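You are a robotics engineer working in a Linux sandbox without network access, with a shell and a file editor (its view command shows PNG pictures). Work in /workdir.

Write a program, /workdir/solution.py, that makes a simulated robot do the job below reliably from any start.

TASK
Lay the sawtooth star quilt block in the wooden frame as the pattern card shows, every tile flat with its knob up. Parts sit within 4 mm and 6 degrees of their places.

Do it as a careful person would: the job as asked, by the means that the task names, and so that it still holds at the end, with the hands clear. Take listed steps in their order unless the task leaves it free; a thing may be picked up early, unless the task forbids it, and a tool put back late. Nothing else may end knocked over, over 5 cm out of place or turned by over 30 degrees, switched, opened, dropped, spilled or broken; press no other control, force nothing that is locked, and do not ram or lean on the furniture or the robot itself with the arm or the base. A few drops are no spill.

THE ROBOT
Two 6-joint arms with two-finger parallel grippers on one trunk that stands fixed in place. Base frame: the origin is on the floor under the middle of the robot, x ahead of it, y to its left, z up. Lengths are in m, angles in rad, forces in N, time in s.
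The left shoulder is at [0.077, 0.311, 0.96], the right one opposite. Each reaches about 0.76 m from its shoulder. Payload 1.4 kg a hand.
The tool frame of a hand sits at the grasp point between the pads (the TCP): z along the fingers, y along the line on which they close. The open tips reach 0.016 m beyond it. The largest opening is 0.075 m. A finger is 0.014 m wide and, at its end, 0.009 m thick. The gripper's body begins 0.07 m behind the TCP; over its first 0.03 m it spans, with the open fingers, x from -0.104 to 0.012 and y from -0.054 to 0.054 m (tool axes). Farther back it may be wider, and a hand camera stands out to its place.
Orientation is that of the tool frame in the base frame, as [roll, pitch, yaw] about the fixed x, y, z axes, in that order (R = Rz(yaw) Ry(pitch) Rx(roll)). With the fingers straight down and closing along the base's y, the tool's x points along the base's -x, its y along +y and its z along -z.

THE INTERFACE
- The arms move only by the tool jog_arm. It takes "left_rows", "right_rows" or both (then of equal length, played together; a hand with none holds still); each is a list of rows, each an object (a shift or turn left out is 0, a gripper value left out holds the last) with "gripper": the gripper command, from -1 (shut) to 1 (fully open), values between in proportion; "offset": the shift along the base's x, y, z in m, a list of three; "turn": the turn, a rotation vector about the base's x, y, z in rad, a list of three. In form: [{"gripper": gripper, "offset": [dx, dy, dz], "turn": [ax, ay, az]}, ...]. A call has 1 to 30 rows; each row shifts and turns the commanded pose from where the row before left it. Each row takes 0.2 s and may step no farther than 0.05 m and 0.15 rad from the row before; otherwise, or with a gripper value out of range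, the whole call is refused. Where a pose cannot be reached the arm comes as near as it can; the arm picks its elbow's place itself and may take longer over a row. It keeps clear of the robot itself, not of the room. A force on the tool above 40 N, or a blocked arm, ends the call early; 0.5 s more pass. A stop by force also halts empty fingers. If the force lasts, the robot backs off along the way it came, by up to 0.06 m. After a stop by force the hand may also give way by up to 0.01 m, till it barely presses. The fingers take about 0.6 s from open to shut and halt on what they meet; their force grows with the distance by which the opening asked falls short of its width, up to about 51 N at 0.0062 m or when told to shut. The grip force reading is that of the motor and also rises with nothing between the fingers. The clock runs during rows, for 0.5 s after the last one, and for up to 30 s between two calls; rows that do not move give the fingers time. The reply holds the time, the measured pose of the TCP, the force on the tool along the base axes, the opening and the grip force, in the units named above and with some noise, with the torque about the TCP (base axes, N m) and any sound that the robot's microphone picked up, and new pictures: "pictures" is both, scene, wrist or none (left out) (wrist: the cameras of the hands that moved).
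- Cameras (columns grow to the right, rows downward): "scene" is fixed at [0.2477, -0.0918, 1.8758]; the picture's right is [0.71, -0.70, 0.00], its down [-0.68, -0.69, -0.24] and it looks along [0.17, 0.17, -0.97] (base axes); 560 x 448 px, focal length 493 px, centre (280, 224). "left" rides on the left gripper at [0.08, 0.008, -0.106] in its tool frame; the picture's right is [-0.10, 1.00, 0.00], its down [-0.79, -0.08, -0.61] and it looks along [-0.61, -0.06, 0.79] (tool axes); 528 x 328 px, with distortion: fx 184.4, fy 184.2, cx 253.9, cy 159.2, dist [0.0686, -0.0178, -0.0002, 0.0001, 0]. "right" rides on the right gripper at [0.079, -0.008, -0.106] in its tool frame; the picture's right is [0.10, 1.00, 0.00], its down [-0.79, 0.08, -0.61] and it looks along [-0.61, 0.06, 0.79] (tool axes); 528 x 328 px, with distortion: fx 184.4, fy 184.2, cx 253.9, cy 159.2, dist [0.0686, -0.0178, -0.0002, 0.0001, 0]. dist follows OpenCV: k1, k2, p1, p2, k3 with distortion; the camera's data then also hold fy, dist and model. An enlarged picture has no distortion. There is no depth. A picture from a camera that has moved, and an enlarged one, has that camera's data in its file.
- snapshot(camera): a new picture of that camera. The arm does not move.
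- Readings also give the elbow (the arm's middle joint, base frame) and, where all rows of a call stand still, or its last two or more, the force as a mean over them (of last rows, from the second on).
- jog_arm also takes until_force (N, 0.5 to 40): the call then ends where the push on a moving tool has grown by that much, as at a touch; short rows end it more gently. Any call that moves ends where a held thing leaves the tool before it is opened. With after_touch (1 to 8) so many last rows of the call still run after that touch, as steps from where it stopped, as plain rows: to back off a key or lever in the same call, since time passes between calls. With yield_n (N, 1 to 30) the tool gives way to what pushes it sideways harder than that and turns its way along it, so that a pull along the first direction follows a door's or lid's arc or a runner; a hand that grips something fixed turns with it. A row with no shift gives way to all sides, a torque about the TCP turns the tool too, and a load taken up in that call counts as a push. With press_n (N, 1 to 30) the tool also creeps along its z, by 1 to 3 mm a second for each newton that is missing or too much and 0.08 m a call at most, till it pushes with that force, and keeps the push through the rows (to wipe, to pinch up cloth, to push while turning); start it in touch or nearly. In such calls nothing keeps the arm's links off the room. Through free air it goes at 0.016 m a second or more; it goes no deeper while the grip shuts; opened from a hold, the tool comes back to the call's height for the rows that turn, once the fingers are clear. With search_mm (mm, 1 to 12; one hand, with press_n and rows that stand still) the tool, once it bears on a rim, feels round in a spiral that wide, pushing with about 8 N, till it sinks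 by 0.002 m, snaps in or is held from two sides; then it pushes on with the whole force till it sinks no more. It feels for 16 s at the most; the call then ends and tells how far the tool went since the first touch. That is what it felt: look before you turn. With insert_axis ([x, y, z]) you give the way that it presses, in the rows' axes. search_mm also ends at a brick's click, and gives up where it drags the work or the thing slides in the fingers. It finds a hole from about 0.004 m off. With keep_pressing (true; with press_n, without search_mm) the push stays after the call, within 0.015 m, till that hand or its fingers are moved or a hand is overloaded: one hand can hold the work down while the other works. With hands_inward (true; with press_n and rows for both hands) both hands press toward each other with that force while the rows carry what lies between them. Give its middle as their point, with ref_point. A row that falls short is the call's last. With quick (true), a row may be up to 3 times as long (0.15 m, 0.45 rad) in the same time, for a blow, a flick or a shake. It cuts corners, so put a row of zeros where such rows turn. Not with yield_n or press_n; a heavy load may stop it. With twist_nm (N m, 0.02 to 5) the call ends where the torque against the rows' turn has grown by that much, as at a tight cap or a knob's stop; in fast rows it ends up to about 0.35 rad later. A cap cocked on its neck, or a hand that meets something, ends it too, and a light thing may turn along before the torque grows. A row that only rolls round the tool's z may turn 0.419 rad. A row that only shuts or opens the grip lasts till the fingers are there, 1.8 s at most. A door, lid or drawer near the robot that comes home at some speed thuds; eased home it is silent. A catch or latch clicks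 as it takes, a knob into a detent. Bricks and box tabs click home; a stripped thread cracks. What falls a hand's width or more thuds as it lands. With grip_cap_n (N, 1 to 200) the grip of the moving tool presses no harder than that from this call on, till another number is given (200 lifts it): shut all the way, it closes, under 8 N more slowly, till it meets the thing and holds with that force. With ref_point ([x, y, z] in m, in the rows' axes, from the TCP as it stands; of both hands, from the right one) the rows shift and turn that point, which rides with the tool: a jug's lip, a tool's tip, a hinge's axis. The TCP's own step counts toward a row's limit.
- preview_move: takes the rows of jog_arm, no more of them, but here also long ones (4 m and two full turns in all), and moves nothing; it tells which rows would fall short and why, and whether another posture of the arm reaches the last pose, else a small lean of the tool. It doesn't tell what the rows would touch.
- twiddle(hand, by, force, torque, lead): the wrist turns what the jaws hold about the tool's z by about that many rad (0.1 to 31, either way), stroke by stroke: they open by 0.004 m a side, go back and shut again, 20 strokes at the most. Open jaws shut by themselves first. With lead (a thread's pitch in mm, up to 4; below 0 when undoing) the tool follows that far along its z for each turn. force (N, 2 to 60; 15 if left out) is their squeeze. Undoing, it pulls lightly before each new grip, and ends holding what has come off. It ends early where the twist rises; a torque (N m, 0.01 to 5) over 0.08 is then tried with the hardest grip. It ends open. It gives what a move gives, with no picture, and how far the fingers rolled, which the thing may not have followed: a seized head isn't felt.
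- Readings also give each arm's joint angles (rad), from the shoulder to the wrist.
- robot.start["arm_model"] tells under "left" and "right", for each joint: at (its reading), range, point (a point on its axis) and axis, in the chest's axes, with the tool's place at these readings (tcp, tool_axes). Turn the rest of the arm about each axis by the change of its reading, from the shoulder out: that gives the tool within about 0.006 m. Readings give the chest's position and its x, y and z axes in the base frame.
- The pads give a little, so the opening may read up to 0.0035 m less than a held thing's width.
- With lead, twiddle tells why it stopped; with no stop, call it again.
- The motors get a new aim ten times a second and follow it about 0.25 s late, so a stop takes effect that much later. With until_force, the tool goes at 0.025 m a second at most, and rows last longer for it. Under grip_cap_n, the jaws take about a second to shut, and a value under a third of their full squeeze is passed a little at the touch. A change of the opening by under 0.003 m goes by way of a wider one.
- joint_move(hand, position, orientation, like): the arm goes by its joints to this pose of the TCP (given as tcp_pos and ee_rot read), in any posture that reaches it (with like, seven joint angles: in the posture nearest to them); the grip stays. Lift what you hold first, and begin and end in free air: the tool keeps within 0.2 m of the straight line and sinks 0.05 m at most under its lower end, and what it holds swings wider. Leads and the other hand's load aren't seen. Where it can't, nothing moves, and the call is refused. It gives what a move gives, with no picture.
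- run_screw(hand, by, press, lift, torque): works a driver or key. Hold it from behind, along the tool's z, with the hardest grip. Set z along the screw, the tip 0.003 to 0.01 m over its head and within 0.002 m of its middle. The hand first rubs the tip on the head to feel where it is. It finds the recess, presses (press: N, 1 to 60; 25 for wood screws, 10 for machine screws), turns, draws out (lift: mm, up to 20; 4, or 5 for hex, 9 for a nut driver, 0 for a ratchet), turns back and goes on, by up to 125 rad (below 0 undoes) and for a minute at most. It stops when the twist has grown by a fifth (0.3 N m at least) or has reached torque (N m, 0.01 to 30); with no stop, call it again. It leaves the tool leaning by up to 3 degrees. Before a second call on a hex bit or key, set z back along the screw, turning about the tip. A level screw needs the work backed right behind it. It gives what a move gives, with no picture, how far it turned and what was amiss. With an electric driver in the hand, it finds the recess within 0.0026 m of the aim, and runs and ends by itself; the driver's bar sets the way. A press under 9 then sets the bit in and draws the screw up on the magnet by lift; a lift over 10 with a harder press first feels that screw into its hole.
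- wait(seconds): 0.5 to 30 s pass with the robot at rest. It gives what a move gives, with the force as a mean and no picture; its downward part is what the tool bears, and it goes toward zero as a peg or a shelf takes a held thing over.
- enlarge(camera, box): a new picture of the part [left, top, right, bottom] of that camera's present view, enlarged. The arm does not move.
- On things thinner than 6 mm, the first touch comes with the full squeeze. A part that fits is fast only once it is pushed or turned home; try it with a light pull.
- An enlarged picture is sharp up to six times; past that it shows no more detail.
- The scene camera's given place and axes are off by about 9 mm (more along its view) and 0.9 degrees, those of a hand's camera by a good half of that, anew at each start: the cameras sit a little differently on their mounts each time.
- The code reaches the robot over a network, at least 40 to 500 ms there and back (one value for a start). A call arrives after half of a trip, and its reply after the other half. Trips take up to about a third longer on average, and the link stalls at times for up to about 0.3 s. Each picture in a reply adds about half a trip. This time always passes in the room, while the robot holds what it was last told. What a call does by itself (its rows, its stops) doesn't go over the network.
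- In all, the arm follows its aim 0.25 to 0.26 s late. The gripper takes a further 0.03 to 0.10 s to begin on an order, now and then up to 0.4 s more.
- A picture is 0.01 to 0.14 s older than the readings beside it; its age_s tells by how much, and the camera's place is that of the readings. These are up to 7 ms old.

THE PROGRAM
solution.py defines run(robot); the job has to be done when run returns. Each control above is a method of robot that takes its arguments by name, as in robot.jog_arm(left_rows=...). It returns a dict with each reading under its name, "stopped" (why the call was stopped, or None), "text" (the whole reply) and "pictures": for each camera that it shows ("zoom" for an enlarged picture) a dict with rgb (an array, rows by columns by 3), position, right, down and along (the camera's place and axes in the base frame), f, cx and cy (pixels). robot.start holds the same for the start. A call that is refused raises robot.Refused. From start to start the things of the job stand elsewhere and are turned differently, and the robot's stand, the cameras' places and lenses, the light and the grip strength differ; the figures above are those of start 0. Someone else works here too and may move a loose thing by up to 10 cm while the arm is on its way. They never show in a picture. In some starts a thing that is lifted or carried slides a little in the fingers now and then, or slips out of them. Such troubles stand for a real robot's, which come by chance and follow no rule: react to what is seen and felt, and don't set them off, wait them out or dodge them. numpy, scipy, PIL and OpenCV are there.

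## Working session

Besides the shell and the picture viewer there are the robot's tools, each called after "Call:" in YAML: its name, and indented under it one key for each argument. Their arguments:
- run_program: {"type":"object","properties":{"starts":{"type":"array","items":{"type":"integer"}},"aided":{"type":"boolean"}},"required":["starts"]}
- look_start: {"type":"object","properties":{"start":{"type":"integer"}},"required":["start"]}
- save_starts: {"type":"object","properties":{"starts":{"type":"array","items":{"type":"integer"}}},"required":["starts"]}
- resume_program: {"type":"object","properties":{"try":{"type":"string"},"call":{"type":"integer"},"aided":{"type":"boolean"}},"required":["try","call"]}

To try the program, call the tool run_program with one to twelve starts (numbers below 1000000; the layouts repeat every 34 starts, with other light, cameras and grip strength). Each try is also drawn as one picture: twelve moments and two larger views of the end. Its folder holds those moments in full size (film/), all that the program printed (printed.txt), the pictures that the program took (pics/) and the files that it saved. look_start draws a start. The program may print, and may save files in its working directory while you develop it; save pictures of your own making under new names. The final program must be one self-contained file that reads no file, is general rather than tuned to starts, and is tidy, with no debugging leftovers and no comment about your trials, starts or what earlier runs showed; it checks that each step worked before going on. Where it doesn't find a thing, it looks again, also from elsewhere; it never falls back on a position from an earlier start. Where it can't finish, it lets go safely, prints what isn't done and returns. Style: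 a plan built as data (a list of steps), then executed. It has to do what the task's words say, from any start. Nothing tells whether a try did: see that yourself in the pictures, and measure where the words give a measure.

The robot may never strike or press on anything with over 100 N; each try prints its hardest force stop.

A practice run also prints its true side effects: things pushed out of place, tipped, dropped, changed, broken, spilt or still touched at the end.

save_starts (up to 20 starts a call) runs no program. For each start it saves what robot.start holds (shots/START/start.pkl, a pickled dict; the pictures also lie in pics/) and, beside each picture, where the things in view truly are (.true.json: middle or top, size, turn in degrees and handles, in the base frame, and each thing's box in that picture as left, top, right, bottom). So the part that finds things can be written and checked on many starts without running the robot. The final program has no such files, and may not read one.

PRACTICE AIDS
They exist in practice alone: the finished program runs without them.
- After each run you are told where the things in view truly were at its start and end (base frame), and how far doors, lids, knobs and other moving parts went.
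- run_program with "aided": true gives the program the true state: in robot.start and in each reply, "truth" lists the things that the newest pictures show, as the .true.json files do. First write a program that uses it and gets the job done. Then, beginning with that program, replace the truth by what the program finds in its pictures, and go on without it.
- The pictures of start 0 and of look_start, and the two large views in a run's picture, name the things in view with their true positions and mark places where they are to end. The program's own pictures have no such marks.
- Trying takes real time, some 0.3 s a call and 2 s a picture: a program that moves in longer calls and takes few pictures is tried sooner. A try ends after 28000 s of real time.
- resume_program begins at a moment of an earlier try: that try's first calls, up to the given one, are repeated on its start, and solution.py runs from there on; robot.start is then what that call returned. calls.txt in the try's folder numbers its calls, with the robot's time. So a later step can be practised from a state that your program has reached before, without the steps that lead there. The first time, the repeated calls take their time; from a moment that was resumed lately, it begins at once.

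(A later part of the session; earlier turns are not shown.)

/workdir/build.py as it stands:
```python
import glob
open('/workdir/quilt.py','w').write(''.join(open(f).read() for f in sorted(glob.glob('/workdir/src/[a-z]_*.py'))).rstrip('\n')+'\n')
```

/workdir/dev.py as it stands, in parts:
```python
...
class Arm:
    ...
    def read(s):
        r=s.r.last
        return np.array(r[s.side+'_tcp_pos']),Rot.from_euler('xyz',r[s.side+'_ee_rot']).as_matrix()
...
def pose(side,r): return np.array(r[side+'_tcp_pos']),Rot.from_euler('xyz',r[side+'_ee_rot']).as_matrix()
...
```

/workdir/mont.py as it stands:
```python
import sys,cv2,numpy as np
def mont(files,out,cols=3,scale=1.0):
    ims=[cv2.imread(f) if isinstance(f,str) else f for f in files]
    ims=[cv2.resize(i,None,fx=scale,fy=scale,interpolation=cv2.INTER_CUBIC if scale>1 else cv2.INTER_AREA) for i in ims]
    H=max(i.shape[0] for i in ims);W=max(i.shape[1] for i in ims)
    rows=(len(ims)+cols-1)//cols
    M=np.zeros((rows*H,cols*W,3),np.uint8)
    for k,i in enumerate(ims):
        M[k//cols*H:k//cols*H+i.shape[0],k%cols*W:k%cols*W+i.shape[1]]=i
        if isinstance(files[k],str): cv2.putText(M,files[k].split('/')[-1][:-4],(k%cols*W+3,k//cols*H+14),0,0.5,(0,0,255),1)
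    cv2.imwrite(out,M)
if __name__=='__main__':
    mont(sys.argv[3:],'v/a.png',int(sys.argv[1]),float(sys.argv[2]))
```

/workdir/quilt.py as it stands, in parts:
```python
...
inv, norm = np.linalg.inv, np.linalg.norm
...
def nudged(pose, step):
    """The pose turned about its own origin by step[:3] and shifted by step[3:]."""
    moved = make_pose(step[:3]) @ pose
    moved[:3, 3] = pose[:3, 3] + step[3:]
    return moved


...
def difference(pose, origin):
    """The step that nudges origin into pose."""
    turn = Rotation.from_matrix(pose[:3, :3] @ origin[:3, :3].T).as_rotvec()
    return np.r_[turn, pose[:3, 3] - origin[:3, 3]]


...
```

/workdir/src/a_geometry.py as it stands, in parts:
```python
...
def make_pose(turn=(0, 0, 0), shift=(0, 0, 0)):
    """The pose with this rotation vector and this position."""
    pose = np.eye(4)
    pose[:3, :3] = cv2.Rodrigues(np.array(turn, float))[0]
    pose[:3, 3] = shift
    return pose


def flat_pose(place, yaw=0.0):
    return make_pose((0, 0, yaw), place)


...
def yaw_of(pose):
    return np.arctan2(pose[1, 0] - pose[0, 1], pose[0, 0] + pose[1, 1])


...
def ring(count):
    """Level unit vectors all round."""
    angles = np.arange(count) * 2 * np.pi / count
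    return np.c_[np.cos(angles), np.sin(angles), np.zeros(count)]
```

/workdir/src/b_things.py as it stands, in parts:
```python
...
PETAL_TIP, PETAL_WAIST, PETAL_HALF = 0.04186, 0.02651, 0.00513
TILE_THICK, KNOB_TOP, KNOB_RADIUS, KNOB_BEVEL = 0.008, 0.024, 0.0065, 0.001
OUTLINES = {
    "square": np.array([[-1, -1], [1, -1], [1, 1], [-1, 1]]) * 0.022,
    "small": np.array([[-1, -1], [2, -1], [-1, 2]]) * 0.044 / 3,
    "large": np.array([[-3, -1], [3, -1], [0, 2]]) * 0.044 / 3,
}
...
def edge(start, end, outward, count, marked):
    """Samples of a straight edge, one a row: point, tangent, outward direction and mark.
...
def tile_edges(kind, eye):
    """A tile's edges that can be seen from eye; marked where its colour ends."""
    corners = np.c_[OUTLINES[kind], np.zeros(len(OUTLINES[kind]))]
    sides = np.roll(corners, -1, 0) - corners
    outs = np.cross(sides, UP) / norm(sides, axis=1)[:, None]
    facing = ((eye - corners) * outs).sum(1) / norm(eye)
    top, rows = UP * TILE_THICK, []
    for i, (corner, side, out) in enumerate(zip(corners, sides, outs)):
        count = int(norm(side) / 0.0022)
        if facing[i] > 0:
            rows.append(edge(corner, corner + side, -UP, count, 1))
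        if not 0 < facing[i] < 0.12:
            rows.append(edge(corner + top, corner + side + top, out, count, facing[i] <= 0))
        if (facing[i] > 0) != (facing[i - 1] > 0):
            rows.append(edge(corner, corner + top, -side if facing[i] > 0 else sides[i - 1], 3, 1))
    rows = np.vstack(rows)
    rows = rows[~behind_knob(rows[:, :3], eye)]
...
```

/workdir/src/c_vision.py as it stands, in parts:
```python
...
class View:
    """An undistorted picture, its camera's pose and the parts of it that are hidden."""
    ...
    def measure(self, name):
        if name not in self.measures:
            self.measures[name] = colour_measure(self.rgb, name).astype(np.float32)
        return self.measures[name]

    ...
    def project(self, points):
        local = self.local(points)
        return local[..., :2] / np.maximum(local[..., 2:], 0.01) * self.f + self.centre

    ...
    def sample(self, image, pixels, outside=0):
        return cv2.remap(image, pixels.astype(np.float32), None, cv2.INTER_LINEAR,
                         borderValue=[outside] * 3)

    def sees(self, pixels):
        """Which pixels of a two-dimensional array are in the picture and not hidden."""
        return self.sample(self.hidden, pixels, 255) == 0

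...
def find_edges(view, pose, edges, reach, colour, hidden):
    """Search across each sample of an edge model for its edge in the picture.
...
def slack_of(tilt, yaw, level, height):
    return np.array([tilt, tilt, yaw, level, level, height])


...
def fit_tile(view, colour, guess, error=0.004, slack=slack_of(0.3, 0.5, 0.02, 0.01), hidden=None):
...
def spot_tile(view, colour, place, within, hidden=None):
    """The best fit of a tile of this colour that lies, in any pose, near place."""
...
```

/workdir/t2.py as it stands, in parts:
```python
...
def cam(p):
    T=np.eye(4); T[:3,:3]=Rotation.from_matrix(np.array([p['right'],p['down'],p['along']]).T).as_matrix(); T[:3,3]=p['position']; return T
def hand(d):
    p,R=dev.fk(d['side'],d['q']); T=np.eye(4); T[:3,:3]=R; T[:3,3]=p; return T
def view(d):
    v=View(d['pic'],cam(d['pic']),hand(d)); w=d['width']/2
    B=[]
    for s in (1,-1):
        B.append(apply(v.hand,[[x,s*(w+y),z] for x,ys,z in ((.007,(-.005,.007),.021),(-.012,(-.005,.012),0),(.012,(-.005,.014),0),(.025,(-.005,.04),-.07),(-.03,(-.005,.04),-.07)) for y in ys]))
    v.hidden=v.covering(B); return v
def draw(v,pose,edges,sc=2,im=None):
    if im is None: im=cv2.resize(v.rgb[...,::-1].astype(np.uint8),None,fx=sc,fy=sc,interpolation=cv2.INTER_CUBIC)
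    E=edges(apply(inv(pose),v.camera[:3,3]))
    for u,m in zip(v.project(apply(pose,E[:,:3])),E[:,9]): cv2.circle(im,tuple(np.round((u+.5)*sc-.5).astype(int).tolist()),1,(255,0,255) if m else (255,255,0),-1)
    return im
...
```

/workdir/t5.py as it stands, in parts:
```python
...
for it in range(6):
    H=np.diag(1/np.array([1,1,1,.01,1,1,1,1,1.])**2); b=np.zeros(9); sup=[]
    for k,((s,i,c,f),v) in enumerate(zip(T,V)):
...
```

View /workdir/v/a.png

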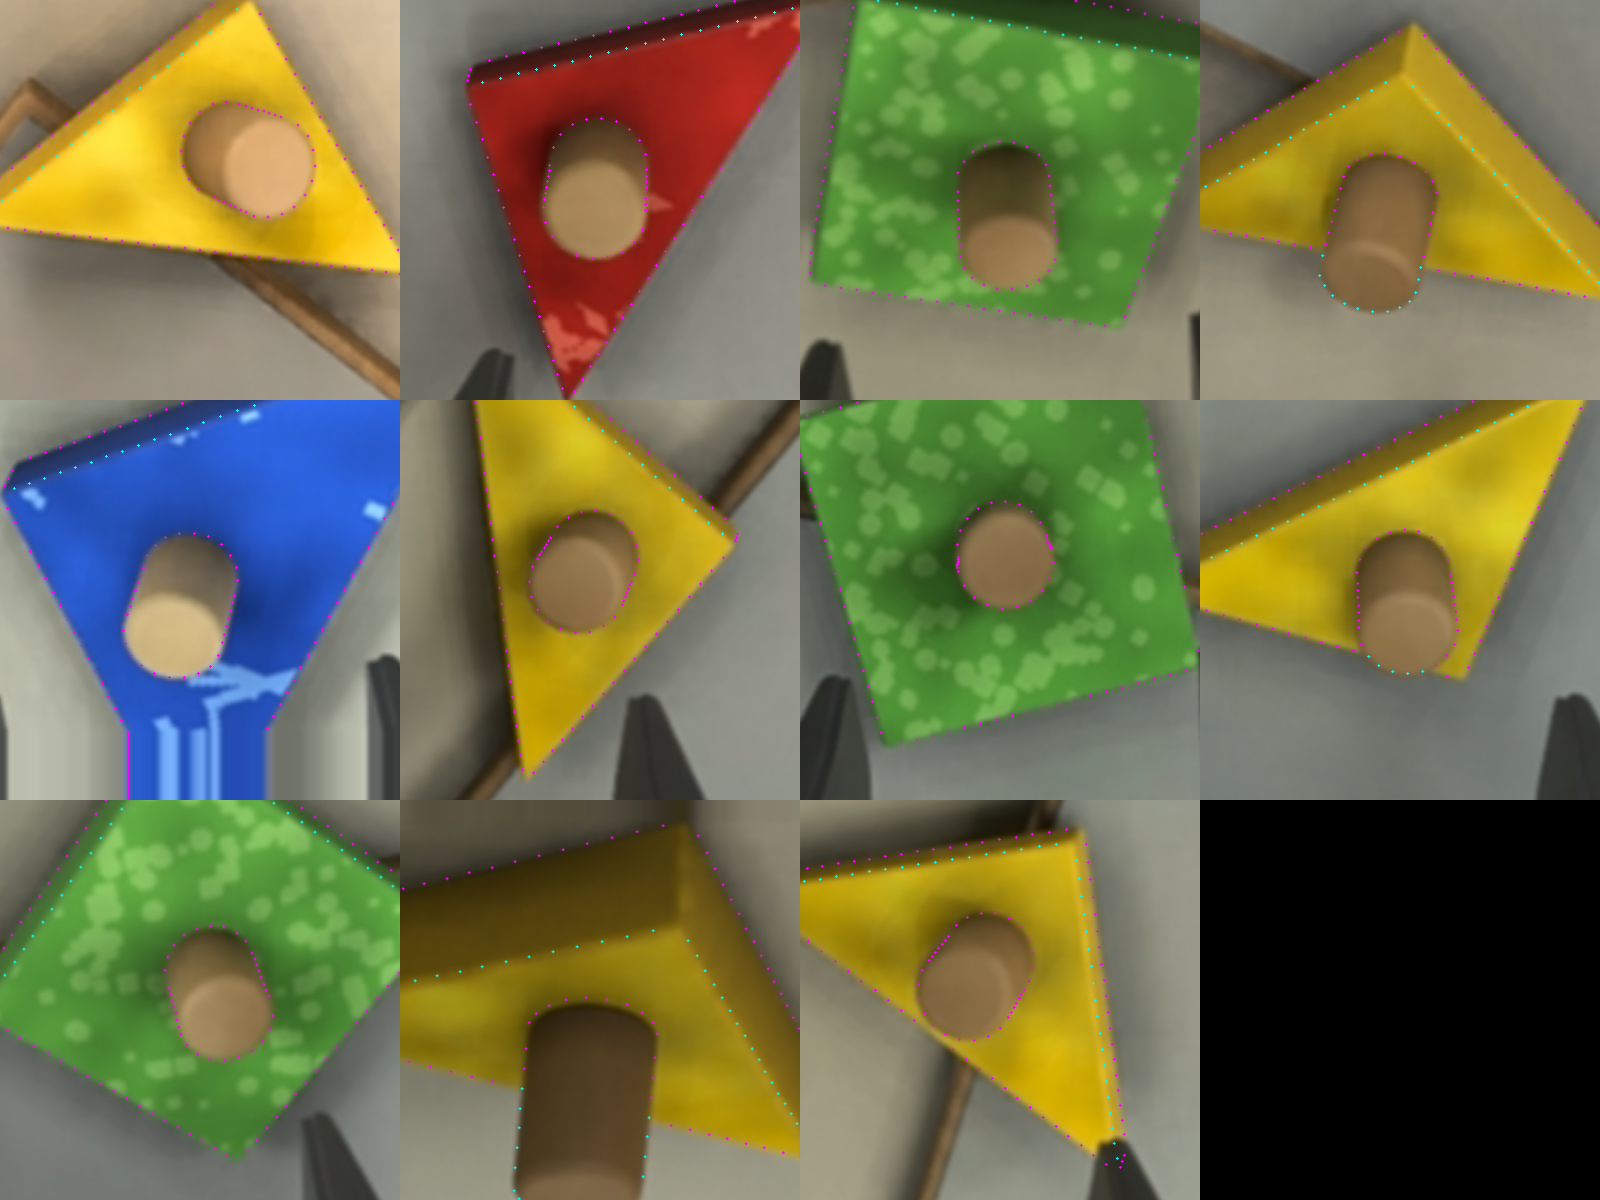

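```bash
cd /workdir && sed -i 's/count = int(norm(side) \/ 0.0022)/count = round(norm(side) \/ 0.0022)/' src/b_things.py && python3 build.py && sed -i 's/\[1,1,1,.01,1,1,1,1,1.\]/[1,1,1,.001,1,1,1,1,1.]/' t5.py && python3 t5.py
```

```text
[ 8.25 23.58  5.85  0.5  43.52 12.77 43.7  18.06 43.66] 0.780557817573174
[ 8.33 23.36  5.87  0.5  43.17 12.67 43.51 17.95 43.44] 0.8076721576335377
[ 8.36 23.28  5.88  0.5  43.01 12.62 43.47 17.93 43.38] 0.8199098856669275
[ 8.34 23.23  5.88  0.5  42.97 12.62 43.42 17.91 43.34] 0.8250112933678132
[ 8.33 23.2   5.89  0.5  42.94 12.61 43.38 17.89 43.31] 0.8260151609575416
[ 8.33 23.17  5.89  0.5  42.9  12.59 43.37 17.89 43.3 ] 0.8264478884777424
[0.01 0.03 0.01 0.   0.05 0.02 0.06 0.03 0.05]
```

```bash
cd /workdir && python3 - <<'E'
import re
s=open('src/b_things.py').read()
s=s.replace("TILE_THICK, KNOB_TOP, KNOB_RADIUS, KNOB_BEVEL = 0.008, 0.024, 0.0065, 0.001","TILE_THICK, KNOB_TOP, KNOB_RADIUS, KNOB_BEVEL = 0.0083, 0.0238, 0.0059, 0.001")
s=s.replace('''np.array([[-1, -1], [2, -1], [-1, 2]]) * 0.044 / 3''','''(np.array([[0, 0], [1, 0], [0, 1]]) - (1 - 0.5 ** 0.5)) * 0.0432''')
s=s.replace('''np.array([[-3, -1], [3, -1], [0, 2]]) * 0.044 / 3''','''(np.array([[-1, 0], [1, 0], [0, 1]]) - [0, 2 ** 0.5 - 1]) * 0.0436''')
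open('src/b_things.py','w').write(s)
E
python3 build.py; cat > t6.py <<'E'
from t2 import *
F=pickle.load(open('ffits.pkl','rb')); S={}
for s in (3,15,21,26,32):
    D=pickle.load(open(f'runs/007_start{s}/data.pkl','rb')); t=D['truth'][0]
    Fr=flat_pose([*t['centre'][:2],.748],np.radians(t['yaw']+90))
    for i,f in F[s]:
        d=D['data'][i]
        if f.support<.8 or d['tag']=='survey': continue
        v=view(d); v.camera=Fr@inv(f.pose)@v.camera
        for t in D['truth'][1:]:
            if t['tilt']>0: continue
            p=np.array(t['centre'])-[0,0,.012]; 
            if norm(p-v.camera[:3,3])>.33 or not v.sees(v.project(p+ring(8)*.035)[None]).all(): continue
            for c in {'sq':['green'],'la':['blue'],'sm':['red','yellow']}[t['name'][:2]]:
                if v.sample(v.measure(c),v.project(p+ring(8)*.012+[0,0,.006])[None]).mean()<.2: continue
                g=spot_tile(v,c,p,.012)
                if g.support<.75: continue
                g=fit_tile(v,c,flat_pose(g.pose[:3,3],yaw_of(g.pose)),.002,slack_of(.003,.3,.02,.01))
                z=t['foot_top_z'][0]; sc=(v.camera[2,3]-z)/(v.camera[2,3]-g.pose[2,3])
                if g.support>.75 and abs(sc-1)<.05: S.setdefault(c,[]).append(sc)
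for c,a in S.items(): print(c,len(a),np.median(a),np.std(a),np.sort(a).round(3).tolist())
E
time python3 t6.py
```

```text
green 5 1.0057932758061703 0.01204710307877464 [0.995, 0.999, 1.006, 1.016, 1.028]
red 3 0.9998526967407003 0.0032417581964699145 [0.998, 1.0, 1.005]
real	0m20.155s
user	0m20.141s
sys	0m0.192s
```

```bash
cd /workdir && cat ana3.py | head -40; python3 - <<'E'
import pickle,numpy as np
D=pickle.load(open('/workdir/runs/006_start1/data.pkl','rb'))
print(type(D),len(D)); 
x=D[0] if isinstance(D,list) else {k:(type(v),len(v)) for k,v in D.items()}
print(x)
E
```

```text
from dev import *
np.set_printoptions(precision=1)
def loads(q):
    a=q[1]; b=a+q[2]-OFF; t=q[1]+q[2]+q[3]
    return np.array([1,np.sin(a),np.sin(b),np.sin(t)])
ALL=[]
for st in (0,3,15,26,32,21):
    M=pickle.load(open(f'runs/007_start{st}/data.pkl','rb'))['moves']
    for side in ('left','right'):
        S=[m for m in M if m['side']==side]
        out=[]
        for j in range(6):
            for s in (1,-1):
                e=[(m['aim']-m['q'])[j]*1000 for m in S if m['last'][j]*s>0.001 and abs(m['goal'][j]-m['q0'][j])>0.06]
                out.append(f'{np.mean(e):5.1f}±{np.std(e):3.1f}' if e else '-')
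        print(st,side[0],' '.join(out))
    ALL+=M
for j in range(6):
  for s in (1,-1):
    S=[m for m in ALL if m['last'][j]*s>0.001 and abs(m['goal'][j]-m['q0'][j])>0.06]
    X=np.array([np.r_[loads(m['q']),m['last'][j]*100] for m in S]); y=np.array([(m['aim']-m['q'])[j]*1000 for m in S])
    c=np.linalg.lstsq(X,y,rcond=None)[0]; print(j,s,len(S),c,y.std().round(1),(y-X@c).std().round(1))
E=np.array([fk(m['side'],m['q'])[0]-fk(m['side'],m['goal'])[0] for m in ALL])*1000
print(E.mean(0),E.std(0),abs(E).max(0))
<class 'list'> 150
{'A': array([-0.01396306,  0.05168363,  0.        ,  0.        ,  0.        ,
       -0.03301518]), 'hold': 1, 'q0': array([ 0.0075517 ,  0.76889331,  1.29347751,  0.79123536,  0.00324757,
       -0.01633912]), 'q1': array([ 0.0081586 ,  0.76995803,  1.29262757,  0.79303648,  0.00445417,
       -0.02056348]), 'p0': array([0.5339, 0.3034, 0.8441]), 'p1': array([0.5336, 0.3037, 0.8438]), 'side': 'left'}
```

```bash
cd /workdir && python3 ana3.py; python3 - <<'E'
import pickle,numpy as np
for s in (1,2,4):
  D=pickle.load(open(f'/workdir/runs/006_start{s}/data.pkl','rb'))
  for j in (1,2):
    for h in (1,2,3):
      P=sorted((round(d['A'][j]*1000),round((d['q1']-d['q0'])[j]*1000,1)) for d in D if d['hold']==h and d['A'][j] and d['side']=='left')
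      if P: print(s,j,h,' '.join(f'{a}:{b}' for a,b in P))
E
```

```text
0 l   5.8±2.8  -6.0±1.6  24.5±7.3 -35.9±3.8  14.0±3.8 -23.6±4.8  21.0±6.7 -22.1±3.3  15.0±2.9 -14.2±1.1  17.2±2.5 -17.0±2.3
0 r   6.1±1.9  -6.7±1.8  23.0±6.5 -28.4±7.7  14.7±4.9 -18.1±14.1  17.1±5.0 -19.4±4.7  16.6±1.7 -18.4±2.7  15.7±2.1 -16.6±1.3
3 l   7.6±2.0  -6.1±2.4  24.8±9.3 -32.7±5.8   9.1±4.8 -22.8±17.5  27.4±7.9 -20.9±6.0  19.3±1.0 -20.5±2.5  18.6±2.7 -15.5±3.2
3 r   7.6±1.4  -8.4±2.1  25.6±5.4 -34.5±5.1  15.7±4.1 -18.8±3.8  17.9±2.6 -22.8±4.6  21.7±0.3 -20.0±1.5  11.2±2.5 -13.8±3.1
15 l   5.6±1.9  -4.0±3.4  28.5±3.9 -32.7±4.5  12.4±7.0 -25.3±4.2  18.3±4.4 -18.7±4.0  16.2±0.6 -17.7±3.1  20.1±2.6 -17.4±1.8
15 r   7.7±1.6  -8.2±3.4  20.2±9.5 -30.2±9.1  18.2±5.2 -10.7±11.2  14.5±4.0 -22.7±4.2  15.5±1.5 -15.0±0.3  17.1±3.5 -16.2±2.6
26 l  -1.1±4.5 -11.7±3.9  31.0±12.7 -30.4±12.3   0.9±26.5 -43.0±23.4  21.5±9.0 -36.4±9.5  24.4±8.9 -16.7±8.4   2.6±7.1 -29.0±7.4
26 r   0.7±3.8  -8.8±3.1  55.4±22.4 -16.8±8.4  17.3±12.0 -50.4±43.7   2.2±14.0 -32.5±26.2  25.1±5.6 -11.2±1.2  28.0±4.7  -7.6±1.6
32 l   5.2±2.1  -6.7±1.7  25.2±7.9 -35.1±3.1  11.3±4.6 -31.3±11.2  26.6±4.3 -21.4±3.9  16.1±2.5 -13.5±2.5  13.8±2.1 -15.7±2.2
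32 r   6.0±1.9  -6.3±3.1  23.9±5.5 -30.7±0.0  15.8±3.4 -23.6±4.4  17.2±3.4 -21.4±3.0  18.8±3.2 -19.5±2.2  16.0±3.2 -19.7±3.0
21 l   9.0±2.9  -9.5±1.5  29.2±11.4 -27.6±6.1   9.6±3.4 -28.9±13.7  21.1±3.6 -23.0±3.9  19.6±3.4 -21.0±1.7  18.6±2.6 -16.2±2.8
21 r   7.7±2.2  -5.9±1.8  27.2±6.9 -31.3±4.8  14.2±3.4 -21.6±6.7  20.9±4.4 -24.9±2.8  14.2±2.5 -19.0±2.5  16.1±1.9 -14.2±2.5
0 1 77 [ 6.2 -0.3  0.5 -3.5 -0.2] 3.8 3.7
0 -1 78 [ -0.3   4.9 -11.5  -0.8  -2. ] 3.3 3.1
1 1 118 [ 4.1 18.5  9.7 16.4  0.2] 13.4 11.4
1 -1 40 [-27.1 -12.9  -0.1   6.3  -1.9] 8.7 7.8
2 1 82 [ -2.9 -18.1  26.4   8.   -0.4] 9.4 8.7
2 -1 86 [ 57.5  -8.4 -80.3 -26.   -5.5] 20.7 19.1
3 1 83 [ 7.6  0.6 12.5  2.2 -1.8] 8.6 8.5
3 -1 82 [-23.2   3.8   2.6  -6.7   3.2] 10.5 10.0
4 1 60 [14.7  2.7 -1.2  7.4  4. ] 5.1 4.4
4 -1 54 [-10.3  -1.7  -6.6   0.2  -0. ] 4.3 4.3
5 1 87 [17.8  5.3 -4.1 -3.5 -0.2] 6.4 6.3
5 -1 83 [-4.7 -4.  -7.6  5.7  1.6] 5.7 5.3
[-1.7  0.4 -0.8] [2.1 2.4 4. ] [11.  13.  18.2]
1 1 1 -53:-1.1 -51:-0.1 -49:-0.5 -48:-0.2 -46:-0.7 -45:-0.2 -45:-0.0 -45:0.2 -45:0.9 -38:0.3 37:0.2 37:0.6 38:-0.4 39:0.3 42:1.7 45:0.3 46:0.1 46:1.2 47:0.6 49:0.1 52:1.1 54:-0.4 55:3.0 56:0.9 58:0.3
1 1 2 -49:-8.1 -45:-12.2 -43:-3.2 -43:-0.1 -41:-2.0 -41:-1.7 -41:-0.6 -41:0.2 -39:-0.4 -38:-1.7 -38:0.6 -36:-2.0 38:0.0 38:1.9 38:2.0 39:1.8 40:3.4 42:0.8 43:6.3 45:5.8 45:8.5 47:7.2 47:9.8 49:12.7 49:15.7
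1 2 1 -38:-1.9 -36:-3.6 -34:-0.7 -34:2.2 -33:-2.0 -30:0.2 -29:0.6 -26:-0.0 -25:0.6 -24:-0.9 -23:0.2 -21:-0.1 -19:0.2 -19:5.2 -18:-1.2 -17:1.8 20:-1.0 23:3.5 24:7.9 28:-0.4 28:3.9 29:-0.9 31:7.9 34:4.6 39:4.0
1 2 2 -28:-10.6 -28:-8.9 -28:-5.4 -27:-0.5 -26:-0.1 -26:-0.0 -25:-0.2 -24:-3.3 -23:-3.2 -23:0.3 -22:-1.2 -20:-0.8 -20:-0.2 -19:-5.4 -19:-4.8 -19:-0.2 -18:-0.2 -17:-2.9 -17:-0.2 18:9.4 20:1.3 20:5.9 24:9.1 26:19.0 27:7.8
```

```bash
cd /workdir && cat > t7.py <<'E'
from t2 import *
Ds={s:pickle.load(open(f'runs/007_start{s}/data.pkl','rb')) for s in (0,3,15,21,26,32)}
# knots: far inner edge (x,z), near outer edge (x,y,z)
g0=np.array([-2,16, -7,5, -12,-30,   2,2,16, 6,5,0, 14,18,-30.])
def fedges(g,w,eye):
    rows=[]; A=np.insert(g[:6].reshape(3,2),1,0,axis=1)/1000; B=g[6:].reshape(3,3)/1000
    for s in (1,-1):
        f=lambda p:(p+[0,w/2,0])*[1,s,1]
        for k in (0,1):
            if w>.03: rows.append(edge(f(A[k]),f(A[k+1]),[0,s,0],14,1))
            rows.append(edge(f(B[k]),f(B[k+1]),[0,-s,0],14,1))
        rows.append(edge(f(B[0]*[1,0,1]),f(B[0]),[0,0,-1],3,1))
    return np.vstack(rows)
G=[]
for s,D in Ds.items():
    for side in('left','right'):
        ds=[d for d in D['data'] if d['tag'] in('open','shut','tile','frame') and d['side']==side]
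        vs=[]
        for d in ds:
            v=View(d['pic'],inv(hand(ds[0]))@cam(ds[0]['pic'])); v.w=d['width']; vs.append(v)
        G.append(vs)
def tip(v):
    out=[]
    for s in (1,-1):
        u=v.project([0,s*(v.w/2+.001),.016]).astype(int); sub=(v.rgb.max(-1)<95)[u[1]-30:u[1]+60,u[0]-45:u[0]+45].astype(np.uint8)
        n,l=cv2.connectedComponents(sub); k=np.bincount(l[-1][l[-1]>0]).argmax(); y,x=np.nonzero(l==k); m=y<y.min()+2
        out.append([x[m].mean()+u[0]-45,y.min()+u[1]-30-.5])
    return np.array(out)
T=[]
for vs in G:
    v=vs[0]; u=tip(v); T.append(least_squares(lambda t:(v.project([[.002,s*(v.w/2+.001),.016]+t for s in(1,-1)])-u).ravel(),np.zeros(3)).x)
T=np.array(T); print(T*1000, T.mean(0)*1000)
ok=norm(T,axis=1)<.016; G=[g for g,o in zip(G,ok) if o]; T=T[ok]
g=g0.copy()
for reach in (12,8,5,3,2,2):
    M=[]
    for k,vs in enumerate(G):
        for v in vs:
            E=fedges(g,v.w,None); pts,n,tg,fo=find_edges(v,make_pose(shift=T[k]),E,reach,'white' if reach>2 else None,v.hidden)
            idx=np.array([np.argmin(norm(E[:,:3]-p,axis=1)) for p in pts],int)
            if len(idx): M.append((k,v,idx[fo],n[fo],tg[fo]))
    def res(x):
        c={}
        return np.concatenate([((v.project((c[round(v.w,4)] if round(v.w,4) in c else c.setdefault(round(v.w,4),fedges(x[:15],v.w,None)))[i,:3]+x[15+3*k:18+3*k]/1000)-tg)*n).sum(1) for k,v,i,n,tg in M]+[(x[:15]-g0)*[.1,9,.1,.1,.1,9,9,.3,9,.1,.1,.1,.1,.1,9]])
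    r=least_squares(res,np.r_[g,T.ravel()*1000],loss='cauchy',f_scale=reach/5,max_nfev=6); g=r.x[:15]; T=r.x[15:].reshape(-1,3)/1000
    print(g,np.median(abs(r.fun)))
print(T*1000,T.mean(0)*1000)
mont([draw(v,make_pose(shift=T[k]),lambda e:fedges(g,v.w,e),2)[250:] for k in(0,3,8) for v in G[k][:3]],'v/a.png',2)
pickle.dump(T,open('tips.pkl','wb'))
E
time python3 t7.py
```

```text
[[  0.92  -2.57   0.55]
 [ -0.93  -3.28  18.04]
 [ -0.53  -0.2   -4.46]
 [ -1.     3.77   1.67]
 [  1.41   4.86 -11.73]
 [  7.84  -5.65   2.4 ]
 [  5.04  -1.08   0.4 ]
 [ 10.97  -1.62  -7.8 ]
 [ -1.28   1.34  -3.61]
 [ 10.46  -3.3   -2.85]
 [  9.29   2.73  -6.76]
 [ 11.79  -3.16  -4.61]] [ 4.5  -0.68 -1.56]
[ -3.98  16.76  -9.13   5.9  -11.93 -30.01   2.12   2.44  16.32   3.36   6.09  -1.26  14.51  18.28 -29.89] 0.961460406549707
[ -4.5   16.99  -9.53   6.09 -11.92 -30.01   2.13   2.56  16.45   2.54   5.62  -1.57  14.74  18.4  -29.77] 0.6667053385266289
[ -5.91  17.54 -18.2   10.07 -11.91 -30.     2.17   2.68  17.06   1.88   6.39  -2.67  15.59  18.95 -29.6 ] 0.3218478110058394
[-13.24  16.56 -28.39   3.94 -23.37 -30.    -7.58   2.71  12.81  -8.04   6.56  -7.44  27.48  37.97 -75.71] 0.24459191366920402
[-12.98  16.17 -29.2    3.97 -23.43 -30.    -7.56   2.7   12.85  -8.01   6.54  -7.34  27.53  38.07 -75.64] 0.2543196853049472
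[-91.87 -56.24 -20.01  -0.97 -26.52 -30.     1.52   2.7    7.35   1.18   6.49 -12.88  28.93  31.7  -66.52] 0.23872573738382474
[[ 0.19 -2.72 11.53]
 [-1.13 -0.46  5.79]
 [-2.12  4.13 12.47]
 [ 1.07  4.58 -1.96]
 [ 7.34 -5.61 12.39]
 [ 4.36 -1.41 11.19]
 [10.41 -1.31  2.38]
 [-2.18  1.23  6.82]
 [ 5.16 -0.36 13.86]
 [ 8.58  2.31  3.73]
 [10.21 -1.23  6.36]] [ 3.81 -0.08  7.69]
real	0m27.383s
user	0m24.831s
sys	0m4.562s
```

View /workdir/v/a.png

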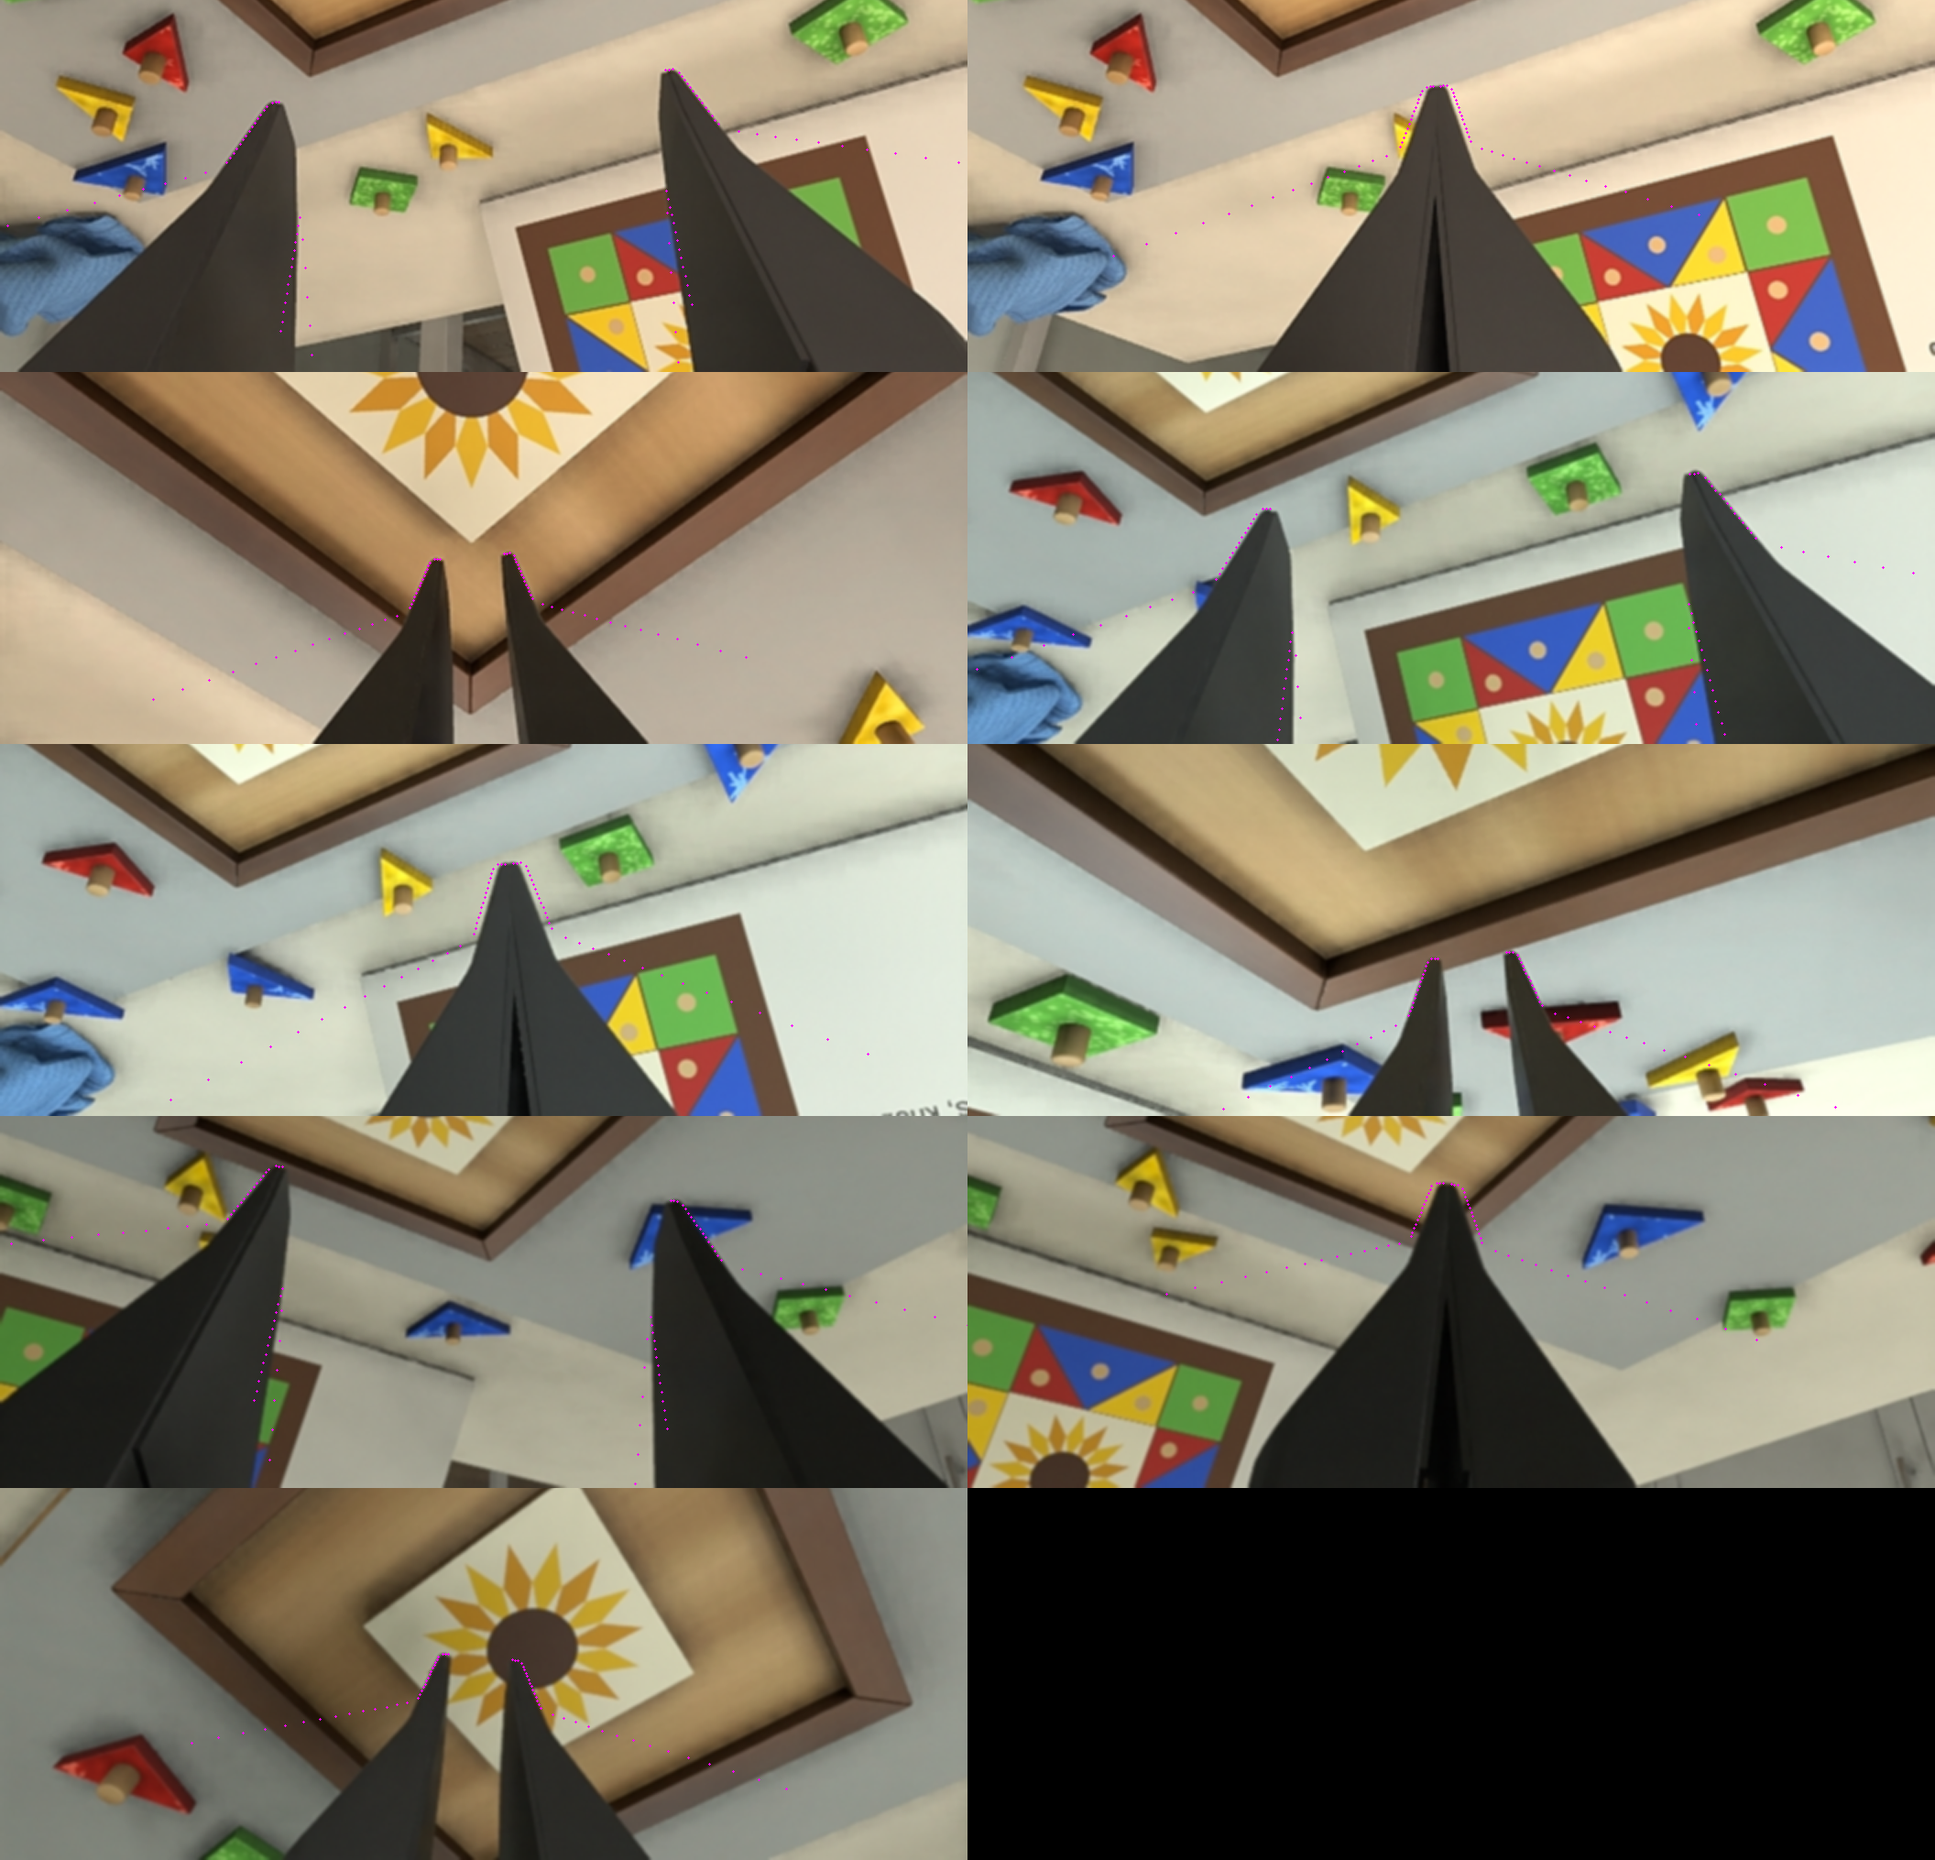

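```bash
cd /workdir && python3 - <<'E'
s=open('t7.py').read()
s=s.replace("g0=np.array([-2,16, -7,5, -12,-30,   2,2,16, 6,5,0, 14,18,-30.])","g0=np.array([6.,16, -6,16, -13,-25,   6,2.3,16, 7.5,6,-2, 12,16,-25.])")
s=s.replace("in('open','shut','tile','frame')","in('open','tile','frame')")
s=s.replace("[[.002,s*","[[.006,s*").replace("(v.rgb.max(-1)<95)","((v.rgb.max(-1)<95)&(np.ptp(v.rgb,axis=2)<22))")
s=s.replace("[(x[:15]-g0)*[.1,9,.1,.1,.1,9,9,.3,9,.1,.1,.1,.1,.1,9]])","[np.repeat(np.r_[(x[:15]-g0)*[.1,2,.1,2,.01,2,.1,.1,2,.02,.02,.02,.01,.01,2],2*(x[0]+x[2]),2*(x[0]-x[6])],300)])")
s=s.replace("for reach in (12,8,5,3,2,2)","for reach in (6,6,4,3,2,2)").replace("[250:] for k in(0,3,8) for v in G[k][:3]],'v/a.png',2)","[250:] for k in(0,8) for v in G[k][:2]+G[k][-1:]],'v/a.png',2,.7)")
open('t7.py','w').write(s)
E
time python3 t7.py
```

```text
[[ -2.98  -2.5    0.38]
 [  8.42  -1.33  -5.87]
 [ -4.53  -0.2   -4.46]
 [ -5.     3.77   1.67]
 [ -2.59   4.86 -11.73]
 [  3.74  -5.71   2.57]
 [  1.34  -1.2   -0.09]
 [  6.97  -1.62  -7.8 ]
 [ -5.28   1.34  -3.61]
 [  7.2   -3.78  -4.22]
 [  5.29   2.73  -6.76]
 [  7.79  -3.16  -4.61]] [ 1.7  -0.57 -3.71]
[  6.06  16.17  -6.09  16.16 -13.03 -25.     6.05   2.58  16.02   6.3    5.78  -2.48  12.08  16.09 -24.99] 0.18014077098659376
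[  6.1   16.01  -6.1   16.   -24.82 -25.     6.1    2.76  16.     6.2    6.63  -5.72  13.96  14.24 -25.  ] 0.09278929246682593
[  6.19  16.    -6.18  16.   -36.1  -25.     6.19   2.76  16.     6.18   6.98  -7.51  14.84  13.81 -25.  ] 0.08797581771748259
[  6.19  16.01  -6.19  16.   -36.54 -25.     6.19   2.73  15.99   6.15   7.24  -9.03  13.55  16.77 -25.  ] 0.07650199963032528
[  6.15  16.    -6.15  16.   -36.53 -25.     6.15   2.73  15.99   6.07   7.3   -9.27  13.54  16.79 -25.  ] 0.0971232236085785
[  6.14  16.    -6.14  16.   -36.53 -25.     6.14   2.73  15.99   6.06   7.41  -9.91  13.66  16.76 -25.  ] 0.09568833244675289
[[-4.51 -2.74  2.98]
 [ 7.55 -1.04 -4.15]
 [-5.91 -0.45 -2.58]
 [-6.97  4.13  4.26]
 [-3.98  4.56 -9.8 ]
 [ 2.44 -5.59  4.29]
 [-0.37 -1.41  2.66]
 [ 5.56 -1.3  -5.73]
 [-6.89  1.21 -1.75]
 [ 0.51 -0.38  4.98]
 [ 3.76  2.32 -4.62]
 [ 0.75  0.39  6.8 ]] [-0.67 -0.02 -0.22]
real	0m34.209s
user	0m35.155s
sys	0m4.194s
```

View /workdir/v/a.png

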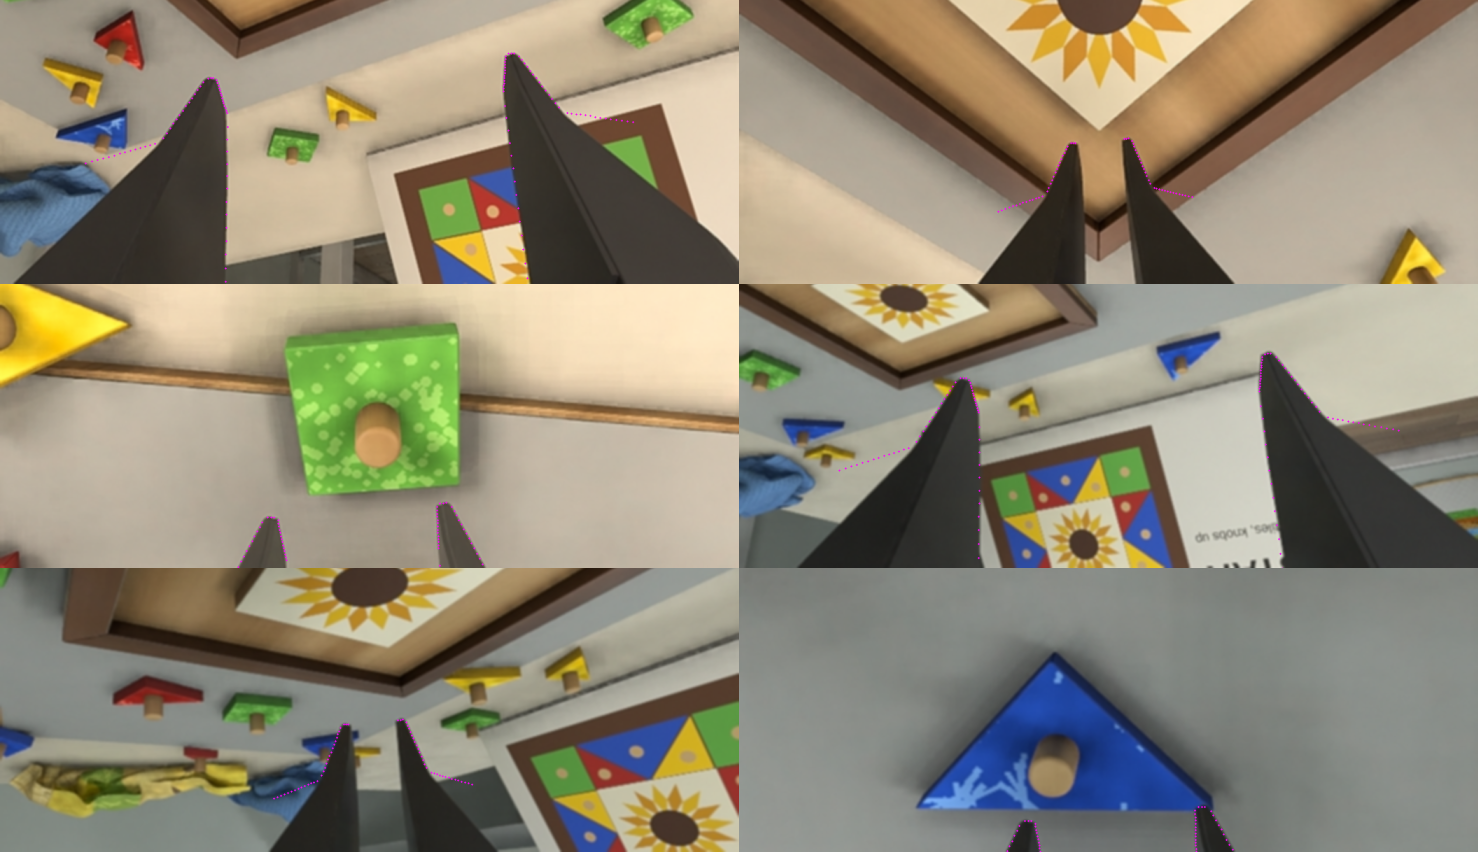

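```bash
cd /workdir
cat > t3.py <<'E'
from t2 import *
F=pickle.load(open('ffits.pkl','rb')); TT=pickle.load(open('tips.pkl','rb'))
def fkT(side,q):
    p,R=dev.fk(side,q); T=np.eye(4); T[:3,:3]=R; T[:3,3]=p; return T
def lever(side,q):
    a=q[1]; b=a+q[2]-dev.OFF; t=q[1]+q[2]+q[3]
    l3=0.15*np.sin(t); l2=l3+dev.L2*np.sin(b)*1.5; return np.array([0,l2+dev.L1*np.sin(a)*2,l2,l3,0,0])
def model(side,q,x,last):
    dq=x[:6]+x[12:18]*lever(side,q)+x[18:24]*(q-[0,1,1.2,.8,0,0])+x[30:36]*np.sign(last)+x[36:42]*np.sin(q)+x[42:48]*np.cos(q)
    B=make_pose(shift=dev.BASE[side]); 
    return B@make_pose(x[24:27],x[27:30])@inv(B)@fkT(side,q+dq)
SG=np.r_[[.04]*6,[.008]*3,[.002]*3,[.03]*6,[.015]*6,[.005]*3,[.003]*3,[.002]*6,[.01]*12,.01,.01,.01,.05]
sets={'off':np.r_[0:12],'+sag':np.r_[0:18],'+gain':np.r_[0:24],'+base':np.r_[0:18,24:30],'+play':np.r_[0:18,30:36],'+gain+play':np.r_[0:24,30:36],'+sin':np.r_[0:18,30:48],'all':np.r_[0:48]}
R={k:[] for k in sets}; X=[]
for n,s in enumerate((0,3,15,21,26,32)):
    if s in(0,26): continue
    D=pickle.load(open(f'runs/007_start{s}/data.pkl','rb')); t=D['truth'][0]
    Fr=flat_pose([*t['centre'][:2],.748],np.radians(t['yaw']+90))
    for m,side in enumerate(('left','right')):
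        O=[(D['data'][i],f) for i,f in F[s] if f.support>.7 and D['data'][i]['side']==side and D['data'][i]['tag']!='shut']
        mount=make_pose(shift=-TT[2*n+m])@inv(hand(O[0][0]))@cam(O[0][0]['pic'])
        def res(x,O,full=False):
            return np.array([difference(model(side,d['q'],x,d['last'])@make_pose(x[6:9],x[9:12])@mount@inv(cam(d['pic']))@f.pose,nudged(Fr,np.r_[0,0,x[51],x[48:51]])) for d,f in O])
        W=1/np.array([.004]*3+[.0008]*3)
        for k,idx in sets.items():
            idx=np.r_[idx,48:52]
            def full(y):
                x=np.zeros(52); x[idx]=y*SG[idx]; return x
            r=least_squares(lambda y:np.r_[(res(full(y),O)*W).ravel(),y],np.zeros(len(idx)))
            J=r.jac; loo=[]
            for j in range(len(O)):
                Jj=J[6*j:6*j+6]; H=Jj@inv(J.T@J)@Jj.T; loo.append(inv(np.eye(6)-H)@r.fun[6*j:6*j+6]/W)
            R[k]+=loo
            if k=='+gain+play':
                x=full(r.x)*1000; print(s,side[0],'off',x[:6].round(),'tool',x[6:12].round(1),'sag',x[13:16].round(),'gain',x[18:24].round(),'fr',x[48:].round(1))
for k,v in R.items():
    v=np.array(v); print(k,np.degrees(np.sqrt((v[:,:3]**2).mean(0))),1000*np.sqrt((v[:,3:]**2).mean(0)),1000*np.median(abs(v[:,3:]),0))
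E
python3 t3.py
```

```text
3 l off [ 18. -39.  28.  40. -15.  10.] tool [-2.3 -1.1  1.   1.5 -0.8 -1.1] sag [ 21. -12.  12.] gain [13. 35. 11.  1. -6.  0.] fr [-9.6  4.  10.   5.5]
3 r off [-7.  7. -8. -4. -3. 32.] tool [-0.4  2.6  1.   2.   0.5 -4.2] sag [ 9. 17. 29.] gain [ -3.  11.   1.   8. -10.  -2.] fr [1.2 2.  0.5 1.6]
15 l off [ 12. -42.  23.  55.  23. -19.] tool [ 7.  -4.8  0.1  0.6 -1.3 -1.5] sag [21.  8. 11.] gain [ 10.  27.   9.  -2. -11.   1.] fr [-12.2   6.6  10.1   9.4]
15 r off [  3. -26.   7.  26. -28. -42.] tool [ 8.9 -3.5 -1.7  0.9  0.1 -1.7] sag [ 24. -46.  14.] gain [ 10.  32.  16.   3. -10.   2.] fr [-2.5 -2.  10.9 -6.3]
21 l off [ 24. -24.   1.  47. -17.   7.] tool [ 9.3 -7.2  1.5  0.7 -1.7 -1.7] sag [27.  4. 15.] gain [ 8. 17.  7. -1. -8. -5.] fr [-7.2  2.5  6.9 -2.5]
21 r off [  3. -23.   8. -20.  -7.  15.] tool [-0.6 -1.7  0.5  0.6  0.2 -2. ] sag [12. -2.  0.] gain [ 5. 14.  2. -3.  4. -2.] fr [4.4 1.6 5.2 8.5]
32 l off [  9. -27.  19.  55.  16. -20.] tool [ 0.4 -3.3 -1.1  0.8  0.4  0.3] sag [ 15. -13.  -6.] gain [  3.  29.  12.  -7. -10.   2.] fr [-10.1   5.3   7.   17.6]
32 r off [  3.  -5.  -8. -21.  19.  14.] tool [-6.  -4.8  0.9  1.  -0.4 -1.5] sag [2. 3. 8.] gain [-3. 10.  3.  3. -4.  0.] fr [ 6.   3.7  4.7 13.8]
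off [0.52 0.56 0.4 ] [2.52 1.34 2.15] [1.07 0.84 0.76]
+sag [0.49 0.52 0.4 ] [2.53 1.09 2.47] [1.01 0.77 0.79]
+gain [0.5  0.57 0.51] [2.77 1.43 2.59] [0.98 0.85 0.83]
+base [0.43 0.43 0.41] [2.09 1.12 1.65] [0.91 0.71 0.56]
+play [0.46 0.53 0.38] [2.39 1.17 2.69] [1.08 0.72 0.98]
+gain+play [0.46 0.54 0.46] [2.64 1.35 2.61] [0.98 0.79 0.93]
+sin [0.45 0.54 0.45] [2.61 1.23 2.7 ] [0.97 0.73 0.94]
all [0.42 0.46 0.42] [2.11 1.03 1.86] [0.58 0.64 0.69]
```

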